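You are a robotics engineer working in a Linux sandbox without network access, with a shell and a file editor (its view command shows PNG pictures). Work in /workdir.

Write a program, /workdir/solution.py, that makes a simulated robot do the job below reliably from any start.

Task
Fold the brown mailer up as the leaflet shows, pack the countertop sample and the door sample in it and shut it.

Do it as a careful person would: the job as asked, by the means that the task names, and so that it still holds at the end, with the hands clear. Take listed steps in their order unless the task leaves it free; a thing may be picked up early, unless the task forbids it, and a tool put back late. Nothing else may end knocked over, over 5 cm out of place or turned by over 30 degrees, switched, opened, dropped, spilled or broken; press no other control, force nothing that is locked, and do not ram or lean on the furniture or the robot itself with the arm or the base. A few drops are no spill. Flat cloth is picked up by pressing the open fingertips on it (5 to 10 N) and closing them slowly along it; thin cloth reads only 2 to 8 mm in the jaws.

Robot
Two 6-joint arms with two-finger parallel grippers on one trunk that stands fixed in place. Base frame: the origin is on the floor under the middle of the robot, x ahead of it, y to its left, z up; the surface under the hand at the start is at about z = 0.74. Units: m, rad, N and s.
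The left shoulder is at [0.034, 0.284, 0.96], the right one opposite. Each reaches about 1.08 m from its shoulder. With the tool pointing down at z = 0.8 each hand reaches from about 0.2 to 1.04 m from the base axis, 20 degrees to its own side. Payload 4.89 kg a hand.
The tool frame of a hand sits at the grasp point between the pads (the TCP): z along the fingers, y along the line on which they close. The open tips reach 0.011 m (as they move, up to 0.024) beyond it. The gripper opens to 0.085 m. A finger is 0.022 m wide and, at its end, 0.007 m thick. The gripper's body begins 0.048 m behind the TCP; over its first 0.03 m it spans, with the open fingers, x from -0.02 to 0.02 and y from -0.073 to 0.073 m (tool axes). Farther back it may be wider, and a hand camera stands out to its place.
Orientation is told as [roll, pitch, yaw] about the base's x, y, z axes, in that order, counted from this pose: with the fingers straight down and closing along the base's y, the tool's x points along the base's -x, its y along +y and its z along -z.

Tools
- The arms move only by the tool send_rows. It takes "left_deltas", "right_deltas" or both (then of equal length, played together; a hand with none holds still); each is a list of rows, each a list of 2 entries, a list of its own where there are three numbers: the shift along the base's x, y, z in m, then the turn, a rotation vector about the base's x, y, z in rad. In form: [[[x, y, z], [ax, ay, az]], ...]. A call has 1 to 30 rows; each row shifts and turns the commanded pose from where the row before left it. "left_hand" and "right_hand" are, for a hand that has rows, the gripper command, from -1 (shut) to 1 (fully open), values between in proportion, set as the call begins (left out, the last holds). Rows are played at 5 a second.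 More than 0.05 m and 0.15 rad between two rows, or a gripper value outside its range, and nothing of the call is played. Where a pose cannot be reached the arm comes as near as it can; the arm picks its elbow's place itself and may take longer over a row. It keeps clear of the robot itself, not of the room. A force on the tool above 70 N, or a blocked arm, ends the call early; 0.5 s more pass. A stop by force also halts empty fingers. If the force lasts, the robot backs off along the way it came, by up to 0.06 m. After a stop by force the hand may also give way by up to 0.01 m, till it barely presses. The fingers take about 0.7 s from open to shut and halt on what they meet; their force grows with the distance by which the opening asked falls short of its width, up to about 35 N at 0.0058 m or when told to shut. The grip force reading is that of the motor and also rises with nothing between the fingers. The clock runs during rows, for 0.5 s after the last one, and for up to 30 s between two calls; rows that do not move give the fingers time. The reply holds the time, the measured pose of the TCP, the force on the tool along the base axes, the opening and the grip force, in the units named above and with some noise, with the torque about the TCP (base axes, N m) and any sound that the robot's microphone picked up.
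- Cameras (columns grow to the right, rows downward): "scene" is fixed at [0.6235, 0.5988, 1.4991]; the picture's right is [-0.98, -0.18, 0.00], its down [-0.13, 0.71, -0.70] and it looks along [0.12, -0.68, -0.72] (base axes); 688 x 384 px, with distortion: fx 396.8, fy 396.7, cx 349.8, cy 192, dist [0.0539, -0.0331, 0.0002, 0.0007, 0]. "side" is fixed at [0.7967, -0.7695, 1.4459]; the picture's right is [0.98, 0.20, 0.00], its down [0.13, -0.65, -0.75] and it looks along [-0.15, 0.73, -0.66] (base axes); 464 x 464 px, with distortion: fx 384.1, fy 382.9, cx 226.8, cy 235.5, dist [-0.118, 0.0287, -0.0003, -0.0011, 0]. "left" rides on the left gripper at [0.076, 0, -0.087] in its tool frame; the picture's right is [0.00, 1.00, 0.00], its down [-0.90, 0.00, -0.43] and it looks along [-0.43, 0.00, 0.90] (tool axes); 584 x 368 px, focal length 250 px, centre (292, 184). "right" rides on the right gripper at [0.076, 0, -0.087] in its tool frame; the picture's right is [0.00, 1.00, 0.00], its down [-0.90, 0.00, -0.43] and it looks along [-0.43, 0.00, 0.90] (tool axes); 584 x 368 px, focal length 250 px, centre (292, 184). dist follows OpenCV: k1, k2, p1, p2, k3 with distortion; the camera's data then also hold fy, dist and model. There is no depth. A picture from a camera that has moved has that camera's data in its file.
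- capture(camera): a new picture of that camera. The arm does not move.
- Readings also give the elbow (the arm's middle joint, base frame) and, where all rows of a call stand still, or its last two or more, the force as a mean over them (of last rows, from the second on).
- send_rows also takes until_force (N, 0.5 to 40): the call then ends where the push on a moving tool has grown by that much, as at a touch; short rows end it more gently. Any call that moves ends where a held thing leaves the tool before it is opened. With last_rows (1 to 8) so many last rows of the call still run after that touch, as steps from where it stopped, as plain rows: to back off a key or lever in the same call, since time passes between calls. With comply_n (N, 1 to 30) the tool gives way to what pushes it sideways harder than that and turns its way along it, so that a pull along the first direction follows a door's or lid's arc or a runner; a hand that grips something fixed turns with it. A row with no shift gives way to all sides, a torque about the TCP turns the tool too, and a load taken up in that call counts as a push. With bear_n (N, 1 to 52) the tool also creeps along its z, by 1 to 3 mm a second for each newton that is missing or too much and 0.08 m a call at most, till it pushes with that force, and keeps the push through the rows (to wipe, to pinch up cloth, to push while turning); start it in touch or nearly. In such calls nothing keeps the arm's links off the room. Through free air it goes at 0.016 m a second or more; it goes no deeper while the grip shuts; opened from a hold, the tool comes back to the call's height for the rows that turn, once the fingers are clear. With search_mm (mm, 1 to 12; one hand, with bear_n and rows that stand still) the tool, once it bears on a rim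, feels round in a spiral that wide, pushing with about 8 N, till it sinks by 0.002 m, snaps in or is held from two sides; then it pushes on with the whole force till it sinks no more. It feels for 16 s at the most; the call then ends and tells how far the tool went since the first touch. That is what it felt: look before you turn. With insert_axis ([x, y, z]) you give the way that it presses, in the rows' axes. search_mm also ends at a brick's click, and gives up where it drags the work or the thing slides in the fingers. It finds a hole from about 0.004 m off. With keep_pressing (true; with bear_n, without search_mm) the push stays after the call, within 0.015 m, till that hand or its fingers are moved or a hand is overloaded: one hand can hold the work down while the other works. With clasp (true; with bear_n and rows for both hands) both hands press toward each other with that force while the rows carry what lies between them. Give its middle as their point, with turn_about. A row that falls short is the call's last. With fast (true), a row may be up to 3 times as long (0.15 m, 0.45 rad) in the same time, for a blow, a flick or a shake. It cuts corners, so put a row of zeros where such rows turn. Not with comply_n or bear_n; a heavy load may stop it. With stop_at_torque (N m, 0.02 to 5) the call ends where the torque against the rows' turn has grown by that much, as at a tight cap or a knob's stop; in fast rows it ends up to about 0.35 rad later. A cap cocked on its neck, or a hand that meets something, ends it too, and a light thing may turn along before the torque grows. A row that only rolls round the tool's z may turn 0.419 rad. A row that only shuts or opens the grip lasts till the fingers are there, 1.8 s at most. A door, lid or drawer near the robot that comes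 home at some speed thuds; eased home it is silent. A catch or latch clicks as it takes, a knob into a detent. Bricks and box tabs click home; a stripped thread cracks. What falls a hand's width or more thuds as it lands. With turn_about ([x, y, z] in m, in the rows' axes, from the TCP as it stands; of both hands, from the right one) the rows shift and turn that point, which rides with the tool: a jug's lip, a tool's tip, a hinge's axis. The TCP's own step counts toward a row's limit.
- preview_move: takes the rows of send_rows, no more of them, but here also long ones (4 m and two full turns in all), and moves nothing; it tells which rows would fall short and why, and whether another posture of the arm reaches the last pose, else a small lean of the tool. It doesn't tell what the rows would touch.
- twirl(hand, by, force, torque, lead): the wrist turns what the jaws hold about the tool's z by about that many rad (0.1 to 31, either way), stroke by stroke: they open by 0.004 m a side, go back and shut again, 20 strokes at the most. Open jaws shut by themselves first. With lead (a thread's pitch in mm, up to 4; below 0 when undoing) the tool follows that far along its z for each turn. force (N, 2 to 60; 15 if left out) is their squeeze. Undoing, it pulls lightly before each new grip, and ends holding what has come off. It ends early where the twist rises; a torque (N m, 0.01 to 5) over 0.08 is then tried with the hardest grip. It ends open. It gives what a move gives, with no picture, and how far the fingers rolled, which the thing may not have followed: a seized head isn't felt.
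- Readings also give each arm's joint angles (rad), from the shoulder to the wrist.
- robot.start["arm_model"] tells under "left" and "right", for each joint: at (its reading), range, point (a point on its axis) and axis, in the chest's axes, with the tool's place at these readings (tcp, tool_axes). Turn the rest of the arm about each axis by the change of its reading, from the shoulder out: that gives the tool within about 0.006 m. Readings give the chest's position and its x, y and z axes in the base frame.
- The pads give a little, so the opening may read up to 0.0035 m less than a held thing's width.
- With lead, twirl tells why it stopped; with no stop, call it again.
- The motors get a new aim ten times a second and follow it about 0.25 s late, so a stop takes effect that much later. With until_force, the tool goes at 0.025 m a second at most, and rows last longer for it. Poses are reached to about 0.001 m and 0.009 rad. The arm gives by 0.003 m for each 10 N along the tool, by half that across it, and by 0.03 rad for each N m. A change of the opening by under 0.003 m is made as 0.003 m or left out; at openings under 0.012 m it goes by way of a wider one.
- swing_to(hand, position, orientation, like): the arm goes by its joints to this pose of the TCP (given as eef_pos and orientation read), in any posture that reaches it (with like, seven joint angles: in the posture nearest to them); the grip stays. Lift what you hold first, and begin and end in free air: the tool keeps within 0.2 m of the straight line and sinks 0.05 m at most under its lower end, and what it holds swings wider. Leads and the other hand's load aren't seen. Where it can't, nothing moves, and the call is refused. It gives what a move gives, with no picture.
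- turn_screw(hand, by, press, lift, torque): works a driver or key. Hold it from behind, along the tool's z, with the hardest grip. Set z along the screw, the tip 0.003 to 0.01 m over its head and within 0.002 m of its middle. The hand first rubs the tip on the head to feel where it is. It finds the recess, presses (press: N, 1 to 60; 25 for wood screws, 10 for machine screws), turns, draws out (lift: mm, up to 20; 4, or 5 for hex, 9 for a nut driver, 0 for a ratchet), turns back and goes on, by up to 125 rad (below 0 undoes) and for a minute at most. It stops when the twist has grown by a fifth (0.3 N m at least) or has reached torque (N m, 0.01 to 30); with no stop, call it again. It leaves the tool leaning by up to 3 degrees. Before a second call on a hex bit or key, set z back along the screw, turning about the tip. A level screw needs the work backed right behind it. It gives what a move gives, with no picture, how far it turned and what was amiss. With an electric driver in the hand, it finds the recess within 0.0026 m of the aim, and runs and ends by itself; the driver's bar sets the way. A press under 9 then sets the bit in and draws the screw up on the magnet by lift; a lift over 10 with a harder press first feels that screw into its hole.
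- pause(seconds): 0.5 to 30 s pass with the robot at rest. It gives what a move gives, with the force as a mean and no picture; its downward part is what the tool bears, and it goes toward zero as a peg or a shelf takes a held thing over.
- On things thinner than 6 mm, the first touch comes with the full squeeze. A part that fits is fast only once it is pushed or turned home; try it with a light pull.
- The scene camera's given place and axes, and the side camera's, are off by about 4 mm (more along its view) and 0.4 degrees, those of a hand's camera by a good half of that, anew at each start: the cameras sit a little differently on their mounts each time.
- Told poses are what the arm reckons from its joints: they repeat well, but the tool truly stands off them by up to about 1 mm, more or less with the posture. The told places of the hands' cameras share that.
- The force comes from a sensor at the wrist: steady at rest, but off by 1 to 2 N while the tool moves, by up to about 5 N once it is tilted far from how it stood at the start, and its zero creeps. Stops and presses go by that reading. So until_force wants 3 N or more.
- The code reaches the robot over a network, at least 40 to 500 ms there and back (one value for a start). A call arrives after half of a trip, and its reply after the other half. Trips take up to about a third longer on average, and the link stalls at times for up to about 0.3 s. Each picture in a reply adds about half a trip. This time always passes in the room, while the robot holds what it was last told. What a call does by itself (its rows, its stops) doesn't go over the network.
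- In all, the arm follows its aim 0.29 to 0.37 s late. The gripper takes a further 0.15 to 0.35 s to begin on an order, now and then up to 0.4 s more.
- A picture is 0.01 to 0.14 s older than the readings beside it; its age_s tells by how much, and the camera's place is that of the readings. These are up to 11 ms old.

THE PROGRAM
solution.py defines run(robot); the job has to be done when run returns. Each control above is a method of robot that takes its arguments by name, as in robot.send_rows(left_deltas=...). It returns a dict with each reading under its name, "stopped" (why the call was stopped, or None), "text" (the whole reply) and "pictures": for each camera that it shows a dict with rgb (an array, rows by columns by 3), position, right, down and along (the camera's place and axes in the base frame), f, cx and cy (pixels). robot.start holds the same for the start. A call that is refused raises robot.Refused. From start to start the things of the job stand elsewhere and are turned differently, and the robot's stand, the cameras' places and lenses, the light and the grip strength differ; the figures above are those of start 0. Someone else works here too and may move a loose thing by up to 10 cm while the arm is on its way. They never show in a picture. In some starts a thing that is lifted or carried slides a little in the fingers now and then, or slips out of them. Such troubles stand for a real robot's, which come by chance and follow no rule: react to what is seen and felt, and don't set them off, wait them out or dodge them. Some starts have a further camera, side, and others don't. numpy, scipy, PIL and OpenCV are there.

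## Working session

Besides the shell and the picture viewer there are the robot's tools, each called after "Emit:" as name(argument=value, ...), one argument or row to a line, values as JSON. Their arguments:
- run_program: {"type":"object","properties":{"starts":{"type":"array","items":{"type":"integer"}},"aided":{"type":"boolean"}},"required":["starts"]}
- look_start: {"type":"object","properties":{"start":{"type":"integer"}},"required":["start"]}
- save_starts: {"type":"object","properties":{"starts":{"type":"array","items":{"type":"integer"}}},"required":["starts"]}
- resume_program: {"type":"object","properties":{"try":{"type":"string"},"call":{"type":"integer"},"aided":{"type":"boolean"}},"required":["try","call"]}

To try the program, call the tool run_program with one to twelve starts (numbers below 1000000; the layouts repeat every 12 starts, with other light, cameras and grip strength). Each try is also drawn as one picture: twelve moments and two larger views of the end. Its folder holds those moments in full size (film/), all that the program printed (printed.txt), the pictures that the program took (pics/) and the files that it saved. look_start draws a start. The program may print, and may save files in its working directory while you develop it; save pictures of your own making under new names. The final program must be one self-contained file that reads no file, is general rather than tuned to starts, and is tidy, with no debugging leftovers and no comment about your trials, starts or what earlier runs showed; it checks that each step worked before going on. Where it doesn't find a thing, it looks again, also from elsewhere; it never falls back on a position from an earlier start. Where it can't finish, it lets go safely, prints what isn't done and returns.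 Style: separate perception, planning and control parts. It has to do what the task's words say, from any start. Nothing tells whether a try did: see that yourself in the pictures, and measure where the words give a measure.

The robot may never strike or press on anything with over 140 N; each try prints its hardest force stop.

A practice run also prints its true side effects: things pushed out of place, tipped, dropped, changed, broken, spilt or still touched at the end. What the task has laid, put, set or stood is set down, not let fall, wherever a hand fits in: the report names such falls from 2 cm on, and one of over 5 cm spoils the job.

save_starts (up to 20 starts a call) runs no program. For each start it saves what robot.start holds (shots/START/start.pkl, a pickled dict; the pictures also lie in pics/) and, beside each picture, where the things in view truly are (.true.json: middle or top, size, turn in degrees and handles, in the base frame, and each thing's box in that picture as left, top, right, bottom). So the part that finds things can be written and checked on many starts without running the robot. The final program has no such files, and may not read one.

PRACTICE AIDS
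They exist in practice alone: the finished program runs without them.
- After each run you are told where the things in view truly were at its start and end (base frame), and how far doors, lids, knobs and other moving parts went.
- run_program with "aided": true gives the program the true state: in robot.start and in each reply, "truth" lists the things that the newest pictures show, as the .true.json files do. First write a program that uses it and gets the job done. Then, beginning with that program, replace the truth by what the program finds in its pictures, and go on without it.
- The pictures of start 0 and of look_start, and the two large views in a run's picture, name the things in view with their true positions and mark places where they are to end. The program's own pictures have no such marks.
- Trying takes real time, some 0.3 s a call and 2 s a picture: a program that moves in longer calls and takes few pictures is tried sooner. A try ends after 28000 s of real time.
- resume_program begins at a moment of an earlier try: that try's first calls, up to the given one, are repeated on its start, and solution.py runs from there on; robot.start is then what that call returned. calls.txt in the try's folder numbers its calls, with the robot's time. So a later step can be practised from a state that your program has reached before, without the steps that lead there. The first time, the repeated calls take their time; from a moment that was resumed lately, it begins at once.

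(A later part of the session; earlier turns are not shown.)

```bash
cd /workdir; cat src/3_plan.py
```

```text
# ======================================================================================
# Planning
# ======================================================================================

def path_rows(starts, paths, step, turn):
    """Cut {hand: [poses]} into short rows; the hands reach their n-th poses together."""
    rows, here = [], dict(starts)
    for k in range(max(len(path) for path in paths.values())):
        goals = {hand: path[min(k, len(path) - 1)] for hand, path in paths.items()}
        legs = {hand: (goal.p - here[hand].p, turn_between(here[hand].R, goal.R))
                for hand, goal in goals.items()}
        count = max(max(np.linalg.norm(shift) / step, np.degrees(np.linalg.norm(spin)) / turn, 1)
                    for shift, spin in legs.values())
        count = int(np.ceil(count - 1e-6))
        for share in np.arange(1, count + 1) / count:
            rows.append({hand: Pose(here[hand].p + shift * share,
                                    Rotation.from_rotvec(spin * share).as_matrix() @ here[hand].R)
                         for hand, (shift, spin) in legs.items()})
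        here = goals
    return rows


def view_pose(frame, hand, target=(30, 0, 40), distance=370, lean=30, pitch=10):
    """Pose from which the hand's camera shows a target in the part clear of the fingers."""
    R = frame.axes @ rx(-SIDE[hand] * lean) @ ry(-pitch) @ DOWN
    sight = R @ vec(-sin(20), 0, cos(20))
    return Pose(frame.world(target) - sight * distance - R @ vec(76, 0, -87), R)


class ArmModel:
    """Kinematics of one arm, to tell beforehand what it reaches and what room it takes."""

    def __init__(self, start, hand):
        model = start["arm_model"][hand]
        chest, axes = vec(*start["chest position"]) * 1000, np.array(start["chest axes"]).T
        self.moving = [k for k, axis in enumerate(model["axis"]) if np.any(axis)]
        self.rest = np.degrees(model["at"])[self.moving]
        self.limits = np.degrees(model["range"])[self.moving].T + vec(8, -8)[:, None]
        self.points = np.array(model["point"])[self.moving] * 1000 @ axes.T + chest
        self.axes = unit(np.array(model["axis"])[self.moving] @ axes.T)
        self.tool = Pose(axes @ model["tcp"] * 1000 + chest, axes @ np.array(model["tool_axes"]).T)

    def forward(self, joints):
        R, t, points, axes = np.eye(3), np.zeros(3), [], []
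        for point, axis, angle in zip(self.points, self.axes, joints - self.rest):
            points.append(R @ point + t)
            axes.append(R @ axis)
            turn = rot(axis, angle)
            R, t = R @ turn, t + R @ (point - turn @ point)
        return Pose(R @ self.tool.p + t, R @ self.tool.R), np.array(points), np.array(axes)

    def solve(self, pose, joints):
        """Joint angles near the given ones for a pose; None if there are none."""
        for _ in range(12):
            tool, points, axes = self.forward(joints)
            error = np.r_[(pose.p - tool.p) / 500, turn_between(tool.R, pose.R)]
            if np.linalg.norm(error) < 2e-3:
                return joints
            slopes = np.c_[np.cross(axes, tool.p - points) / 500, axes]
            change = np.degrees(np.linalg.solve(slopes @ slopes.T + 1e-4 * np.eye(6), slopes @ error))
            joints = np.clip(joints + change * min(1, 25 / np.abs(change).max()), *self.limits)
        return None

    def spheres(self, joints):
        """Centres and radii of spheres that enclose the arm from the elbow to the fingers."""
        tool, points, _ = self.forward(joints)
        wrist, palm = backed_off(tool, 242).p, backed_off(tool, 65).p
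        chain = [(points[2], points[3], 58), (points[3], points[4], 48), (points[4], wrist, 48),
                 (wrist, palm, 46), (palm - tool.R[:, 1] * 35, palm + tool.R[:, 1] * 35, 38),
                 (palm, tool.p, 25), (palm, tool.p + tool.R @ vec(82, 0, -100), 26)]
        return np.vstack([np.c_[np.linspace(a, b, 6), np.full(6, radius)] for a, b, radius in chain])


class Reach:
    """Tries tool paths on the models of both arms."""

    def __init__(self, start):
        self.arms = {hand: ArmModel(start, hand) for hand in HANDS}

    def poses_made(self, joints, paths):
        """How many of the paths' poses the arms get to while staying apart."""
        joints = {hand: joints[hand][arm.moving] for hand, arm in self.arms.items()}
        here = {hand: self.arms[hand].forward(joints[hand])[0] for hand in paths}
        count = max(len(path) for path in paths.values())
        for k in range(count):
            goals = {hand: [path[min(k, len(path) - 1)]] for hand, path in paths.items()}
            for here in path_rows(here, goals, 90, 30):
                joints.update({hand: self.arms[hand].solve(pose, joints[hand]) for hand, pose in here.items()})
                if any(angles is None for angles in joints.values()):
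                    return k
                if len(paths) == 2 and self.gap(joints) < 15:
                    return k
        return count

    def gap(self, joints):
        left, right = (self.arms[hand].spheres(joints[hand]) for hand in HANDS)
        return (np.linalg.norm(left[:, None, :3] - right[:, :3], axis=2) - left[:, 3:] - right[:, 3]).min()

    def allows(self, joints, paths):
        return self.poses_made(joints, paths) == max(len(path) for path in paths.values())


# ---- Where the work is done -----------------------------------------------------------

OVERHANG_U = 23
BLANK_MIDDLE = vec(61, 0, 0)


def free_span(table, blank):
    """How far the free strip along the table's edge goes to the right and to the left."""
    cells = table.frame.local(table_grid(table.frame))
    u, v = cells[..., 0], cells[..., 1]
    taken = ndimage.binary_opening(~table.free & (u > 15) & (u < 380), np.ones((4, 4)))
    middle = table.frame.local(blank.origin)[1]
    return (v[taken & (v < middle)].max(initial=middle - 800),
            v[taken & (v > middle)].min(initial=middle + 800))


def work_place(table, blank):
    """The blank's place for folding: lid away from the robot, front over the table's edge.

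    The overhang lets a finger get under the front wall and under the side flaps.
    """
    right, left = free_span(table, blank)
    low, high = right + 360, left - 400
    ahead = table.frame.local((table.frame.origin[0], 30, 0))[1]
    v = np.clip(ahead, low, high) if low < high else (low + high) / 2
    return Mailer(table.frame.world((OVERHANG_U, v, 0)), table.frame.yaw)


def edge_u(table, box, v):
    """Where the table's edge crosses the mailer's line at v."""
    return -table.frame.local(box.world((0, v, 0)))[0] / cos(box.yaw - table.frame.yaw)


def blank_route(table, blank, goal):
    """Places from the blank's to the goal that keep it on the free part of the table."""
    right, left = free_span(table, goal)
    turn = wrap(goal.yaw - blank.yaw)
    first, last = (table.frame.local(place.world(BLANK_MIDDLE)) for place in (blank, goal))
    now = table.frame.local(blank.world(BLANK_CORNERS))
    low = min(right + 25, now[:, 1].min())
    far, high = max(420, now[:, 0].max()), max(left - 25, now[:, 1].max())
    count = int(max(abs(turn) / 5, np.linalg.norm(last - first) / 25)) + 1
    route = []
    for share in np.arange(1, count + 1) / count:
        yaw = blank.yaw + turn * share
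        corners = (BLANK_CORNERS - BLANK_MIDDLE) @ rz(yaw - table.frame.yaw).T
        middle = first + (last - first) * min(1, share * max(1, abs(turn) / 60))
        middle[0] = min(middle[0], far - corners[:, 0].max())
        if share < 1:
            middle[1] = np.clip(middle[1], low - corners[:, 1].min(), high - corners[:, 1].max())
        route.append(Mailer(table.frame.world(middle) - rz(yaw) @ BLANK_MIDDLE, yaw))
    return route


# Inner corners of the blank's outline: a fingertip's place in each, and the way out of it.
FRONT_NOOK, BACK_NOOK, WING_NOOK = ((-74.5, 160), (-6, 6)), ((74.5, 160), (6, 6)), ((136, 130), (2, 12))
CAGES = ((FRONT_NOOK, BACK_NOOK), (BACK_NOOK, FRONT_NOOK), (FRONT_NOOK, WING_NOOK),
         (WING_NOOK, FRONT_NOOK), (WING_NOOK, WING_NOOK))
Stroke = namedtuple("Stroke", "above down along away end")


def off_place(goal, box):
    """The mailer's offset from a goal: along u, along v and its turn."""
    return vec(*goal.local(box.origin)[:2], wrap(box.yaw - goal.yaw))


def plan_slide(reach, joints, table, blank, goal):
    """The next stroke toward the goal.

    A cage has some play, so it stops a little short; the rest is a straight push from one side.
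    """
    offset = off_place(goal, blank)
    if (np.abs(offset) < (45, 20, 7)).all():
        route = [Mailer(goal.world((0, offset[1], 0)), goal.yaw)]
        pairs = [(BACK_NOOK if offset[0] > 0 else FRONT_NOOK,) * 2]
    else:
        route, pairs = blank_route(table, blank, Mailer(goal.world((10, 0, 0)), goal.yaw)), CAGES
    return plan_stroke(reach, joints, table, blank, route, pairs)


def poses_clear_of_edge(table, path):
    """How many poses come before a fingertip that has left the table would run into its edge."""
    u = table.frame.local([pose.p for pose in path])[:, 0]
    farthest = np.minimum.accumulate(u)
    meets = (farthest < -4) & (u > -18) & (u > farthest + 2)
    return int(meets.argmax()) if meets.any() else len(path)


def plan_stroke(reach, joints, table, blank, route, pairs):
    """Two fingertips in nooks take the blank along; choose the pair that gets it farthest."""
    best, best_count = None, 0
    for pair, flip in itertools.product(pairs, (1, -1)):
        nooks = {hand: np.array(nook) * (1, SIDE[hand] * flip) for hand, nook in zip(HANDS, pair)}
        across = blank.axes[:2, :2] @ (nooks["left"][0] - nooks["right"][0])
        if abs(wrap(heading(across) - 90)) > 75:
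            continue
        R = rz(wrap(blank.yaw, 180) - blank.yaw) @ DOWN

        def tips(place, hand, out=0, lift=0):
            u, v = nooks[hand][0] + nooks[hand][1] * out
            return place.tips_at((u, v, table.touch[hand] - 1.5 + lift), R)

        paths = {hand: [tips(blank, hand, 1, 60)] + [tips(place, hand) for place in [blank] + route]
                 for hand in HANDS}
        count = min(reach.poses_made(joints, paths) - 2,
                    *[poses_clear_of_edge(table, path[1:]) - 1 for path in paths.values()])
        if count > best_count:
            end, best_count = route[count - 1], count
            best = Stroke({hand: paths[hand][:1] for hand in HANDS},
                          {hand: [tips(blank, hand, 1, 2)] for hand in HANDS},
                          {hand: paths[hand][1:count + 2] for hand in HANDS},
                          {hand: [tips(end, hand, 0.5), tips(end, hand, 0.5, 60)] for hand in HANDS}, end)
        if best_count == len(route):
            break
    return best


# ---- Samples --------------------------------------------------------------------------

Grasp = namedtuple("Grasp", "hand pose held")
GRASP_OPENING, HOVER = 63, 110
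GRIPPER_POINTS = np.vstack([part.mean(0) + (part - part.mean(0)) * share
                            for part in gripper_parts(GRASP_OPENING) + [
                                block((-55, -20, 20, 60, 100), (-17, 17), (-122, -85)),
                                block((-30, 30), (-30, 30), (-100, -140, -180))]
                            for share in (1, 0.6)])


def keep_out(table, route):
    """Cells that the blank sweeps or that the hands need for folding it."""
    goal = route[-1]
    room = [goal.world([(-130, -v, 0), (u, -v, 0), (u, v, 0), (-130, v, 0)]) for u, v in ((320, 190), (70, 240))]
    return footprint(table.frame, [shape for place in route for shape in outlines_of(place)] + room, 8)


def samples_on(table, cells, samples):
    return [name for name, sample in samples.items()
            if (footprint(table.frame, [outline_of(sample)]) & cells).any()]


def room_at(table, pose, box, others):
    """Least distance from the gripper at a pose to the mailer, other samples and other things."""
    points = GRIPPER_POINTS @ pose.R.T + pose.p
    gaps = [MAILER_PLATES.gaps(list(box.placements().values()), points[points[:, 2] > box.origin[2] + 12])]
    gaps += [SAMPLE_PLATES["countertop sample"].gaps([(other.axes, other.origin)], points) for other in others]
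    cells = np.round((table.frame.local(points) - table.frame.local(table_grid(table.frame)[0, 0])) / CELL)
    apart = ndimage.map_coordinates(table.room, cells[:, :2].T, order=0, mode="nearest")
    return min(min(gap.min() for gap in gaps), apart.min() + 20)


def grasp_pose(sample, lean, tilt=0):
    """Fingers across the sample's middle, the wrist leaning toward the camera's side."""
    R = rx(tilt) @ ry(-lean) @ DOWN
    low = sample.tips_over(0, 0, 3.5, R, 50 if tilt else 0)
    return sample.shifted(low, 8 * sin(lean), 0, 0)


def plan_grasp(reach, joints, table, box, sample, others):
    """The reachable grasp with enough room that is the plainest; None if there is none."""
    options = []
    for half_turn, lean, tilt in itertools.product((0, 180), (13, 22, 30), (0, 7, -7)):
        faced = Frame(sample.origin, wrap(sample.yaw + half_turn))
        if abs(faced.yaw) < 125:
            pose, square = grasp_pose(faced, lean, tilt), grasp_pose(faced, lean)
            held = Pose((faced.origin - square.p) @ square.R, square.R.T @ faced.axes)
            room = min(room_at(table, place, box, others) for place in (pose, raised(pose, 50)))
            cost = abs(faced.yaw) / 10 + lean / 3 + 2 * abs(tilt) + 4 * max(0, 10 - room)
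            options.append((cost, room, pose, held))
    nearer = "left" if sample.origin[1] > box.origin[1] + 10 else "right"
    for hand in (nearer, OTHER[nearer]):
        for _, room, pose, held in sorted(options, key=lambda option: option[0]):
            if room > 1 and reach.allows(joints, {hand: [backed_off(pose, HOVER), pose, raised(pose, 80)]}):
                return Grasp(hand, pose, held)
    return None


def lies_inside(box, sample):
    u, v, _ = np.abs(box.local(sample.origin))
    return box.folds["front wall"] > 70 and u < HALF_U - 20 and v < HALF_V - 25


def carrying(held, place):
    """The tool's pose that puts a held sample at a place."""
    R = place.axes @ held.R.T
    return Pose(place.origin - R @ held.p, R)


def parking_places(table, avoid, sample, others):
    """Free places for a sample, with room for the fingers, the nearest first."""
    blocked = (ndimage.binary_dilation(avoid, iterations=3) | (table.room < 25)
               | (table.frame.local(table_grid(table.frame))[..., 0] < 30))
    if others:
        blocked |= footprint(table.frame, [outline_of(other) for other in others], 30)
    grid, places = table_grid(table.frame), []
    for turn in (0, 90, -45, 45):
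        shape = stamp((31, 31), [SAMPLE_OUTLINE @ rz(turn)[:2, :2].T], -15 * CELL)
        fits = cv2.dilate(blocked.astype(np.uint8), shape.astype(np.uint8)) == 0
        for spot, room in zip(grid[::5, ::5][fits[::5, ::5]], table.room[::5, ::5][fits[::5, ::5]]):
            cost = np.linalg.norm(spot - sample.origin) + 2 * max(0, 100 - room) + max(0, spot[0] - 780)
            places.append((cost + abs(turn) / 3, Frame(spot, table.frame.yaw + turn)))
    return [place for _, place in sorted(places, key=lambda option: option[0])]
```

```bash
cd /workdir; head -280 src/4_control.py
```

```text
# ======================================================================================
# Control
# ======================================================================================

TABLE_HEIGHT = 740
SAFE_HEIGHT = TABLE_HEIGHT + 245


class Arms:
    """Plays tool paths on the robot and keeps track of the commanded poses."""

    def __init__(self, robot):
        self.robot, self.reply = robot, robot.start
        self.aim, self.clicks = {}, 0
        self.carrier, self.trail = None, []
        self.settle(*HANDS)

    def pose(self, hand):
        turn = Rotation.from_euler("xyz", self.reply[hand + "_orientation"]).as_matrix()
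        return Pose(vec(*self.reply[hand + "_eef_pos"]) * 1000, turn @ DOWN)

    def force(self, hand):
        return vec(*self.reply[hand + "_wrist_force"])

    def opening(self, hand):
        return self.reply[hand + "_opening"] * 1000

    def joints(self):
        return {hand: np.degrees(self.reply[hand + "_joint angles"]) for hand in HANDS}

    def settle(self, *hands):
        """Count further moves from where the hands are now."""
        for hand in hands:
            self.aim[hand] = self.pose(hand)

    def picture(self, camera):
        return self.robot.capture(camera=camera)["pictures"][camera]

    def move_both(self, paths, openings=None, step=45, turn=8, **options):
        """Follow {hand: [poses]}; tells whether a touch that was asked for ended the move."""
        rows = path_rows({hand: self.aim[hand] for hand in paths}, paths, step, turn)
        grips = {hand + "_hand": min(2 * opening / FULL_OPENING - 1, 1)
                 for hand, opening in (openings or {}).items()}
        false_alarms = 0
        while rows:
            batch = rows[:30]
            stop = self.send(batch, {**grips, **options})
            made = len(batch)
            if stop:
                self.settle(*paths)
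                made = np.argmin([sum(np.linalg.norm(row[hand].p - self.aim[hand].p) for hand in paths)
                                  for row in batch])
            self.watch_load(batch[:made])
            if stop and "left the tool" in stop and false_alarms < 3:
                # Empty fingers that come off the card are reported as losing a load.
                false_alarms += 1
                rest = rows[min(made + 1, len(batch) - 1):]
                rows = path_rows(self.aim, {hand: [row[hand] for row in rest] for hand in paths}, 45, 8)
            elif stop and "until_force" in options and "force" in stop:
                return True
            elif stop:
                raise Trouble(stop)
            else:
                rows = rows[30:]
        return False

    def send(self, rows, options):
        """Play one call's rows; tells why they were not all made, if so."""
        deltas = {hand + "_deltas": [] for hand in rows[0]}
        for row in rows:
            for hand, pose in row.items():
                last, self.aim[hand] = self.aim[hand], pose
                deltas[hand + "_deltas"].append([((pose.p - last.p) / 1000).tolist(),
                                                 turn_between(last.R, pose.R).tolist()])
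        try:
            self.reply = self.robot.send_rows(**deltas, **options)
        except self.robot.Refused as refusal:
            return f"refused: {refusal}"
        lines = self.reply["text"].splitlines()
        self.clicks += sum(line.count("click") for line in lines if line.startswith("heard"))
        return self.reply["stopped"] or next((line for line in lines if "out of reach" in line), None)

    def watch_load(self, rows):
        """Note the way that a carried sample has come, and whether it is still there."""
        if self.carrier:
            self.trail += [row[self.carrier] for row in rows if self.carrier in row]
            if self.opening(self.carrier) < SAMPLE[1] - 8:
                self.carrier = None
                raise Trouble("the sample has slipped out of the fingers")

    def move(self, hand, *poses, opening=None, **options):
        return self.move_both({hand: poses}, None if opening is None else {hand: opening}, **options)

    def wait(self, hand, rows=3, **options):
        self.move(hand, *[self.aim[hand]] * rows, **options)

    def grip(self, openings):
        self.move_both({hand: [self.aim[hand]] * 3 for hand in openings}, openings)

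    def press(self, hand, newtons, direction=-UP, rows=6, **options):
        self.wait(hand, rows, bear_n=newtons, insert_axis=direction.tolist(), **options)
        self.settle(hand)

    def hold_down(self, hand, newtons=35):
        """Pin the work to the table, without a sideways push that would make it creep."""
        before = self.force(hand)
        self.press(hand, newtons, keep_pressing=True)
        for _ in range(3):
            sideways = (self.force(hand) - before) * (1, 1, 0)
            if np.linalg.norm(sideways) < 2:
                break
            eased = self.aim[hand]
            self.move(hand, *[Pose(eased.p + 0.3 * sideways, eased.R)] * 3, bear_n=newtons,
                      keep_pressing=True, insert_axis=[0, 0, -1])
            self.settle(hand)
        if self.force(hand)[2] - before[2] < newtons / 2:
            raise Trouble("nothing was there to hold down")

    def lift_off(self, hand, height=15):
        """End a press; the robot's own aim lies about a centimetre under the tool."""
        self.settle(hand)
        self.move(hand, raised(self.aim[hand], height + 10), step=8)
        self.settle(hand)


def set_down(arms, pose, leeway=14):
    """Lower the carried sample till it rests, let go and draw the fingers up."""
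    hand = arms.carrier
    if arms.move(hand, raised(pose, 0.5), step=5, until_force=9) and arms.pose(hand).p[2] > pose.p[2] + leeway:
        raise Trouble("something is in the sample's way")
    arms.carrier = None
    arms.grip({hand: SAMPLE[1] + 8})
    arms.move(hand, raised(arms.aim[hand], 40), step=20)


def put_back(arms):
    """Return the carried sample the way it came; failing that, set it down where it is."""
    hand, (origin, *way) = arms.carrier, arms.trail
    with suppress(Trouble):
        arms.move(hand, *way[:0:-1], raised(origin, 14), step=25)
    if arms.carrier:
        set_down(arms, raised(arms.aim[hand], origin.p[2] - arms.aim[hand].p[2]), np.inf)


def back_away(arms):
    """From wherever a step broke off, get both hands empty and into free air."""
    arms.settle(*HANDS)
    with suppress(Trouble):
        if arms.carrier:
            put_back(arms)
    for hand in HANDS:
        with suppress(Trouble):
            if 1.2 < arms.opening(hand) < SAMPLE[1] + 5 and hand != arms.carrier:
                arms.grip({hand: arms.opening(hand) + 10})
    for (distance, step), hand in itertools.product(((25, 10), (60, 20)), HANDS):
        with suppress(Trouble):
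            arms.settle(hand)
            if arms.aim[hand].p[2] < SAFE_HEIGHT:
                arms.move(hand, backed_off(arms.aim[hand], distance), step=step)
    for hand in HANDS:
        with suppress(Trouble):
            arms.move(hand, raised(arms.aim[hand], max(0, SAFE_HEIGHT - 40 - arms.aim[hand].p[2])))


class Skills:
    """The hand work on the mailer.  Each skill starts and ends with the hands in free air."""

    def __init__(self, arms, table):
        self.arms, self.table = arms, table

    def shift(self, box, hand, u, v, z, **options):
        self.arms.move(hand, box.shifted(self.arms.aim[hand], u, v, z), **options)

    def stand_aside(self, hand, *places):
        """Park the idle hand well to its own side of the places where the other one works."""
        y = SIDE[hand] * (260 + max(SIDE[hand] * place[1] for place in places))
        self.arms.move(hand, Pose(vec(560, y, self.table.frame.origin[2] + 290), DOWN))

    def pinch_card(self, *hands):
        self.arms.grip({hand: 0 for hand in hands})
        if not all(1.2 < self.arms.opening(hand) < 7 for hand in hands):
            raise Trouble("the fingers missed the card")

    # ---- Moving the flat blank ----

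    def slide_blank(self, stroke):
        arms = self.arms
        arms.move_both(stroke.above, {hand: 0 for hand in HANDS})
        arms.move_both({hand: [raised(poses[0], 14)] for hand, poses in stroke.down.items()}, step=25)
        if arms.move_both(stroke.down, step=4, until_force=6):
            raise Trouble("a finger came down on something")
        arms.move_both({hand: poses[:1] for hand, poses in stroke.along.items()}, step=4)
        arms.move_both(stroke.along, step=11, turn=3)
        arms.move_both({hand: poses[:1] for hand, poses in stroke.away.items()}, step=4)
        arms.move_both({hand: poses[1:] for hand, poses in stroke.away.items()})

    # ---- Front and back wall ----

    @staticmethod
    def behind_wall(box, end, angle, radius, v, R):
        """Fingertips on the outer face of the back (end 1) or front (end -1) wall."""
        along, normal = vec(end * cos(angle), 0, sin(angle)), vec(end * sin(angle), 0, -cos(angle))
        return box.tips_against(vec(end * HALF_U, v, CARD / 2) + radius * along, normal, R)

    def raise_back(self, box):
        """Tip the blank over the table's edge, get a finger under the lid and swing it up."""
        arms, scoop = self.arms, pointing(-88, 20, -90)

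        def press(u, z):
            return box.tips_over(u, -10, z, pointing(0, np.interp(u, (-108, 3), (60, 50))), FULL_OPENING)

        arms.move_both({"right": [press(-108, 60), press(-108, 8)],
                        "left": [box.tips_over(265, 130, 130, scoop), box.tips_over(270, 110, 36, scoop)]},
                       {"right": FULL_OPENING, "left": 0})
        arms.move("right", press(-108, CARD - 0.345 * (edge_u(self.table, box, -10) + 113)), step=4)
        arms.move("left", box.tips_over(265, 52, 36, scoop), step=20)
        arms.move("right", press(-108, 15), step=5)
        arms.move("right", press(3, 30), step=30)
        arms.move("right", press(3, 4), step=8)
        arms.hold_down("right")
        arms.move("left", *[self.behind_wall(box, 1, a, 208, 52, scoop) for a in np.linspace(20, 125, 18)])
        arms.move("left", *[self.behind_wall(box, 1, a, 208, 52, scoop) for a in np.linspace(125, 45, 10)])
        self.shift(box, "left", 0, 130, 40)
        arms.lift_off("right", 40)

    def raise_front(self, box):
        """Lift the overhanging front wall from below."""
        arms, R = self.arms, pointing(-25, 56)

        def hold(z):
            return box.tips_over(24, 47, z, DOWN, 80)

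        arms.move_both({"right": [box.tips_over(-140, -130, 150, pointing(0, 75)), box.tips_over(-155, -62, 40, R)],
                        "left": [box.shifted(hold(120), -25, 40, 0), hold(30)]}, {"left": 80, "right": 0})
        arms.move("left", hold(4), step=10)
        arms.hold_down("left")
        arms.move("right", box.tips_over(-142, -62, -20, R), box.tips_over(-128, -68, -28, R), step=20)
        arms.move("right", *[self.behind_wall(box, -1, a, 48, -68, R) for a in np.linspace(0, 105, 7)])
        arms.move("right", *[self.behind_wall(box, -1, a, 48, -68, R) for a in np.linspace(90, 30, 3)])
        self.shift(box, "right", -15, -20, 70)
        arms.lift_off("left", 15)
        self.shift(box, "left", -15, 40, 80)

    def crease_wall(self, box, end):
        """Bend the back or front wall far over, so that it springs back to about upright."""
        arms, hand = self.arms, "left" if end > 0 else "right"
        holder = OTHER[hand]

        def hold(z):
            return box.tips_over(12, -end * 192, z, rx(end * 12) @ rz(end * 90) @ DOWN, 76)

        def at(angle, radius=54):
            if end > 0:
                R = pointing(-135, np.interp(angle, (70, 130), (24, 65)), -90)
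            else:
                R = pointing(-25, np.interp(angle, (60, 130), (53, 60)))
            return self.behind_wall(box, end, angle, radius, 35 if end > 0 else 15, R)

        if end > 0:
            way_in = [box.tips_over(20, 220, 150, pointing(-90, 55, -90)),
                      box.tips_over(100, 215, 90, pointing(-110, 45, -90)), box.shifted(at(43, 50), 20, 120, 15)]
        else:
            way_in = [box.tips_over(-125, -90, 130, pointing(-10, 68)), box.shifted(at(35), -15, 0, 10)]
        first = 43 if end > 0 else 35
        arms.move_both({holder: [hold(90)], hand: way_in[:1]}, {holder: 76, hand: 0})
        arms.move(holder, hold(4), step=25)
        arms.hold_down(holder)
        arms.move(hand, *way_in[1:], at(first, 50))
        arms.move(hand, *[at(angle) for angle in np.linspace(first, 138, 6)])
        for newtons in (30, 34):
            arms.press(hand, newtons, box.axes @ vec(-end * sin(30), 0, -cos(30)), rows=8)
        arms.move(hand, at(125, 52), step=15)
        arms.settle(hand)
        arms.move(hand, *[at(angle, 50) for angle in np.linspace(120, 70, 4)])
        if end > 0:
            arms.move(hand, box.shifted(at(70, 50), 15, 130, 20), *way_in[1::-1])
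        else:
            arms.move(hand, box.shifted(at(70, 50), -20, 0, 10), way_in[0])
        arms.lift_off(holder, 15)
        self.shift(box, holder, -20, 0, 110)
```

```bash
cd /workdir; tail -n +281 src/4_control.py
```

```text
    def straighten_back(self, box):
        """Nudge the back wall upright by the wing; a worked crease stays where it is put."""
        def at(angle):
            return self.behind_wall(box, 1, angle, 130, 105, pointing(-125, 30, -90))

        self.arms.move("left", box.tips_over(40, 235, 170, pointing(-100, 50, -90)),
                       box.shifted(at(58), -20, 95, 0), box.shifted(at(58), 0, 70, 0), at(58), opening=0)
        self.arms.move("left", at(70), at(82))
        self.arms.move("left", at(92), step=8)
        self.arms.move("left", at(80), box.shifted(at(80), 0, 75, 0),
                       box.tips_over(40, 235, 170, pointing(-100, 50, -90)))

    # ---- Ears and side walls ----

    def pin_base(self, box, worker):
        """The other hand stands on the base, away from the side that is worked on."""
        arms, holder, side, R = self.arms, OTHER[worker], SIDE[worker], ry(-10) @ DOWN

        def hold(u, v, z):
            return box.tips_over(u, -side * v, z, R, 34)

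        arms.move_both({worker: [box.tips_over(-15, side * 190, 110, pointing(-side * 90, 50, -side * 90))],
                        holder: [hold(-20, 70, 140)]}, {worker: 0, holder: 34})
        arms.move(holder, hold(-12, 33, 100), hold(0, 33, 40))
        arms.move(holder, hold(5, 33, 4), step=15)
        arms.hold_down(holder)

    def unpin_base(self, box, worker):
        holder = OTHER[worker]
        self.arms.lift_off(holder)
        above = box.shifted(self.arms.aim[holder], -15, 0, 80)
        self.arms.move(holder, above, box.shifted(above, 0, 0, 10), box.shifted(above, -10, -SIDE[worker] * 110, 40))

    def fold_ear(self, box, hand, end):
        """Sweep an ear round till it lies on its wall; it springs back to about square."""
        side, wall = SIDE[hand], box.folds["back wall" if end > 0 else "front wall"]
        up, inward = vec(end * cos(wall), 0, sin(wall)), vec(-end * sin(wall), 0, cos(wall))
        outward = vec(0, side, 0)

        def at(angle):
            azimuth = -side * (90 + end * np.interp(angle, (0, 60, 130), (15, 0, -15)))
            point = (vec(end * HALF_U, side * 94, CARD / 2) + 24 * up
                     + 40 * (cos(angle) * outward + sin(angle) * inward))
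            return box.tips_against(point, sin(angle) * outward - cos(angle) * inward,
                                    pointing(azimuth, 45, -side * 90))

        self.arms.move(hand, box.shifted(at(-45), 0, side * 30, 60), at(-45))
        self.arms.move(hand, *[at(a) for a in np.r_[np.linspace(-45, 100, 11), np.linspace(110, 175, 11)]])
        self.arms.move(hand, *[at(a) for a in np.linspace(175, 75, 6)], box.shifted(at(75), 0, side * 45, 25))

    def roll_side(self, box, hand):
        """Lift the side flap with one finger, then wrap it over the ears between both."""
        arms, side, opening = self.arms, SIDE[hand], 46

        def upper_finger(u, v, z, R):
            toward = R[:, 1] * (1 if R[1, 1] * side < 0 else -1)
            return box.tips_at(vec(u, side * v, z) - toward * (opening + FINGER_THICKNESS) / 2, R, opening)

        def lift(angle):
            R = pointing(-side * np.interp(angle, (35, 80), (72, 90)), np.interp(angle, (60, 90), (22, 15)),
                         -side * 90)
            radius = np.interp(angle, (0, 90), (117, 112))
            u = np.interp(angle, (35, 85), (edge_u(self.table, box, side * 225) - 26, -3))
            return upper_finger(u, HALF_V + radius * cos(angle) + 4 * sin(angle),
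                                CARD / 2 + radius * sin(angle) - 4 * cos(angle), R)

        def wrap_over(v, z):
            dip = max(15, np.degrees(np.arcsin(min(1, (102 - v) / 49.5))))
            return upper_finger(-3, v, z, pointing(-side * 90, dip, -side * 90))

        def astride(v, z, width):
            return box.tips_at((0, side * v, z), DOWN, width)

        arms.move(hand, box.shifted(lift(-10), 0, side * 36, 120), opening=opening)
        arms.move(hand, box.shifted(lift(-10), 0, side * 36, 0))
        arms.move(hand, lift(-10), step=20)
        arms.move(hand, *[lift(angle) for angle in np.linspace(0, 88, 9)])
        arms.move(hand, *[wrap_over(*p) for p in ((93, 111), (85, 108), (77, 102), (70, 96), (65, 89), (61, 81))],
                  turn=5)
        self.unpin_base(box, hand)
        arms.move(hand, *[wrap_over(*p) for p in ((58, 70), (56, 60), (54, 50), (53, 36))], step=8, turn=5)
        arms.move(hand, astride(79, 24, opening), step=10)
        arms.move(hand, astride(82, 7, 36), opening=36, step=4)
        arms.move(hand, astride(88, 7, 36), opening=24, step=2)
        arms.move(hand, astride(94, 7, 0), opening=0, step=2)
        if not 6 < arms.opening(hand) < 14:
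            raise Trouble("the side wall is not between the fingers")
        arms.press(hand, 30, rows=10)
        arms.grip({hand: 28})
        arms.settle(hand)
        self.shift(box, hand, 0, 0, 90)
        arms.settle(hand)

    def seat_tabs(self, box, hand):
        """Press on the wall's top till its tabs are in their slots."""
        def over(z):
            return box.tips_at((5, SIDE[hand] * 92, z), DOWN)

        self.arms.move(hand, over(95), opening=0)
        self.arms.move(hand, over(72), step=8)
        self.arms.press(hand, 25, rows=10)
        self.arms.lift_off(hand, 25)

    def slide_box(self, box, goal):
        """Take the mailer by its front wall, slide it and set the front and back wall upright."""
        def astride(place, wall, radius):
            return place.tips_at((-HALF_U - radius * cos(wall), 0, CARD / 2 + radius * sin(wall)),
                                 ry(wall - 90) @ rz(90) @ DOWN)

        arms, wall = self.arms, box.folds["front wall"]
        self.stand_aside("left", box.origin, goal.origin)
        arms.move("right", astride(box, wall, 130), astride(box, wall, 85), opening=36)
        arms.move("right", astride(box, wall, 30), step=25)
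        self.pinch_card("right")
        arms.move("right", astride(goal, 90, 30), step=15, turn=3)
        if box.folds["back wall"] < 82:
            self.straighten_back(goal)
        arms.grip({"right": 24})
        arms.move("right", astride(goal, 90, 120))

    # ---- Lid ----

    @staticmethod
    def lid_frame(lid):
        """The lid's hinge and axes: x its outer normal, z from the hinge to the flap."""
        return Pose(vec(HALF_U + 0.5, 0, WALL + CARD / 2), ry(-lid))

    def flap_frame(self, lid, flap):
        hinge, axes = self.lid_frame(lid)
        return Pose(hinge + axes[:, 2] * LID, ry(-lid - flap))

    @staticmethod
    def lid_tilt(box):
        return box.folds["lid"] + box.folds["back wall"] - 90

    def crease_flap(self, box):
        """Bend the tuck flap over in the nearer hand while the other holds the box."""
        arms, lid, start = self.arms, self.lid_tilt(box), box.folds["tuck flap"]
        hand = "left" if box.origin[1] > 60 else "right"
        holder, side = OTHER[hand], SIDE[hand]

        def hold(v, z):
            return box.tips_over(-10, -side * v, z, rx(side * 25) @ DOWN)

        def at(flap):
            hinge, axes = self.flap_frame(lid, flap)
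            return box.tips_at(hinge + axes @ vec(0, side * 20, 16), axes @ rz(-side * 90) @ DOWN)

        above = backed_off(at(start), 65)
        arms.move_both({hand: [box.shifted(above, -80, side * 30, 0), above], holder: [hold(150, 150), hold(97, 85)]},
                       {hand: 40, holder: 0})
        arms.move(holder, hold(97, 70), step=8)
        arms.hold_down(holder, 12)
        arms.move(hand, at(start), step=25)
        self.pinch_card(hand)
        arms.move(hand, *[at(flap) for flap in np.linspace(start, 84, 12)[1:]])
        arms.move(hand, *[at(flap) for flap in np.linspace(84, 45, 6)[1:]])
        arms.grip({hand: 25})
        arms.move(hand, backed_off(at(45), 60), step=20)
        arms.lift_off(holder, 30)

    def on_wing(self, box, hand, wing, lid):
        side, (hinge, axes) = SIDE[hand], self.lid_frame(lid)
        swing = rz(side * wing)
        return box.tips_at(hinge + axes @ (vec(0, side * 86.5, 70) + swing @ vec(0, side * 33, 0)),
                           axes @ swing @ rx(-side * 26) @ rz(-side * 90) @ DOWN)

    def fold_wings(self, box):
        """Take both wings, turn them in and bring the lid down till they dip into the box."""
        arms, lid = self.arms, self.lid_tilt(box)
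        first = {hand: box.folds[hand + " wing"] for hand in HANDS}

        def both(stages, back=0):
            return {hand: [backed_off(self.on_wing(box, hand, first[hand] + share * (92 - first[hand]), tilt), back)
                           for share, tilt in stages] for hand in HANDS}

        arms.move_both({hand: [box.shifted(poses[0], -90, 0, 20)] for hand, poses in both([(0, lid)], 60).items()},
                       {hand: 40 for hand in HANDS})
        arms.move_both(both([(0, lid)], 58), step=25)
        arms.move_both(both([(0, lid)]), step=25)
        self.pinch_card(*HANDS)
        arms.move_both(both([(share, lid) for share in np.linspace(0, 1, 13)[1:]]))
        arms.move_both(both([(1, tilt) for tilt in np.linspace(lid, 45, 8)[1:]]))

    def leave_wing(self, box, hand):
        at = self.on_wing(box, hand, 90, 45)
        self.arms.move(hand, at, at, at, opening=18)
        self.arms.move(hand, backed_off(at, 50), step=20)
        self.shift(box, hand, 0, SIDE[hand] * 100, 10)

    def astride_crease(self, box, lid, flap, reach):
        """Pose and opening with one fingertip on the lid and the other on the flap."""
        hinge, axes = self.lid_frame(lid)
        on_lid = hinge + axes @ vec(CARD / 2, -25, LID - 50)
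        hinge, axes = self.flap_frame(lid, flap)
        on_flap = hinge + axes @ vec(CARD / 2, -25, reach)
        opening, y = np.linalg.norm(on_flap - on_lid), unit(on_flap - on_lid)
        z = vec(-y[2], 0, y[0])
        return box.tips_at((on_lid + on_flap) / 2, np.c_[np.cross(y, z), y, z], opening), opening

    def tuck_flap(self, box, holding_wings):
        """Fold the flap in under the lid and lower both till the flap is behind the front wall."""
        arms = self.arms
        if holding_wings:
            self.leave_wing(box, "right")
        pose, opening = self.astride_crease(box, 45, 50, 38)
        arms.move("right", box.tips_over(-50, -170, 200, pointing(30, 70, -40), opening), backed_off(pose, 40),
                  opening=opening)
        arms.move("right", pose, step=15)
        if holding_wings:
            self.leave_wing(box, "left")
        R = pointing(-115, 40, -90)
        fence = box.tips_against(vec(HALF_U + 1, -5, 25), vec(1, 0, 0), R)
        arms.move("left", box.tips_over(-20, 220, 170, pointing(-100, 50, -90)), box.tips_over(100, 200, 90, R),
                  box.shifted(fence, 34, 90, 20), box.shifted(fence, 24, 0, 0), opening=0)
        arms.move("left", fence, step=10)
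        for stage in ((47, 62, 38), (49, 76, 38), (51, 90, 38), (54, 104, 37), (55, 115, 34), (61, 115, 34),
                      (66, 113, 34), (70, 108, 34)):
            pose, opening = self.astride_crease(box, *stage)
            before = arms.force("right")
            arms.move("right", pose, opening=opening, step=4, turn=2.3)
            if np.linalg.norm(arms.force("right") - before) > 15:
                raise Trouble("the flap caught on something")
        arms.grip({"right": min(opening + 20, FULL_OPENING)})
        self.shift(box, "right", -5, 0, 60)
        arms.move("left", box.shifted(fence, 24, 0, 0), box.shifted(fence, 34, 90, 20), box.tips_over(100, 200, 110, R))

    def press_lid(self, box):
        def at(lid):
            hinge, axes = self.lid_frame(lid)
            return box.tips_against(hinge + axes[:, 2] * 100, axes[:, 0], pointing(0, 80))

        first = min(self.lid_tilt(box) - 5, 80)
        self.stand_aside("left", box.origin)
        self.arms.move("right", raised(at(first), 50), opening=0)
        self.arms.move("right", at(first), step=20)
        if self.arms.move("right", *[at(lid) for lid in np.linspace(first, 88, 5)[1:]], step=5, until_force=18):
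            raise Trouble("the lid does not go down")
        self.arms.press("right", 12, rows=8)
        self.arms.lift_off("right", 30)

    # ---- Samples ----

    def grip_sample(self, hand, pose):
        arms = self.arms
        arms.move(hand, raised(pose, 50), raised(pose, 26), opening=GRASP_OPENING, step=25)
        if arms.move(hand, pose, step=5, until_force=8) and arms.pose(hand).p[2] > pose.p[2] + 5:
            raise Trouble("a finger came down on something")
        arms.grip({hand: 0})
        if abs(arms.opening(hand) - SAMPLE[1] + 1) > 4:
            raise Trouble("the fingers missed the sample")

    def lift_sample(self, hand):
        arms = self.arms
        arms.carrier, arms.trail = hand, [arms.aim[hand]]
        arms.move(hand, raised(arms.aim[hand], 14), step=12)

    def push_aside(self, box, sample):
        """Push a sample in the box against the nearer side wall, to make room for the next."""
        v = box.local(sample.origin)[1]

        def at(across, z):
            return box.tips_at((0, np.sign(v) * across, z), ry(-13) @ DOWN)

        self.stand_aside("left", box.origin)
        self.arms.move("right", box.shifted(at(abs(v) - 46, 100), -15, 0, 0), at(abs(v) - 46, 50), opening=0)
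        self.arms.move("right", at(abs(v) - 46, 10), step=20)
        self.arms.move("right", at(22, 10), step=8)
        self.arms.move("right", at(10, 12), at(10, 12), box.shifted(at(10, 100), -15, 0, 0))
```

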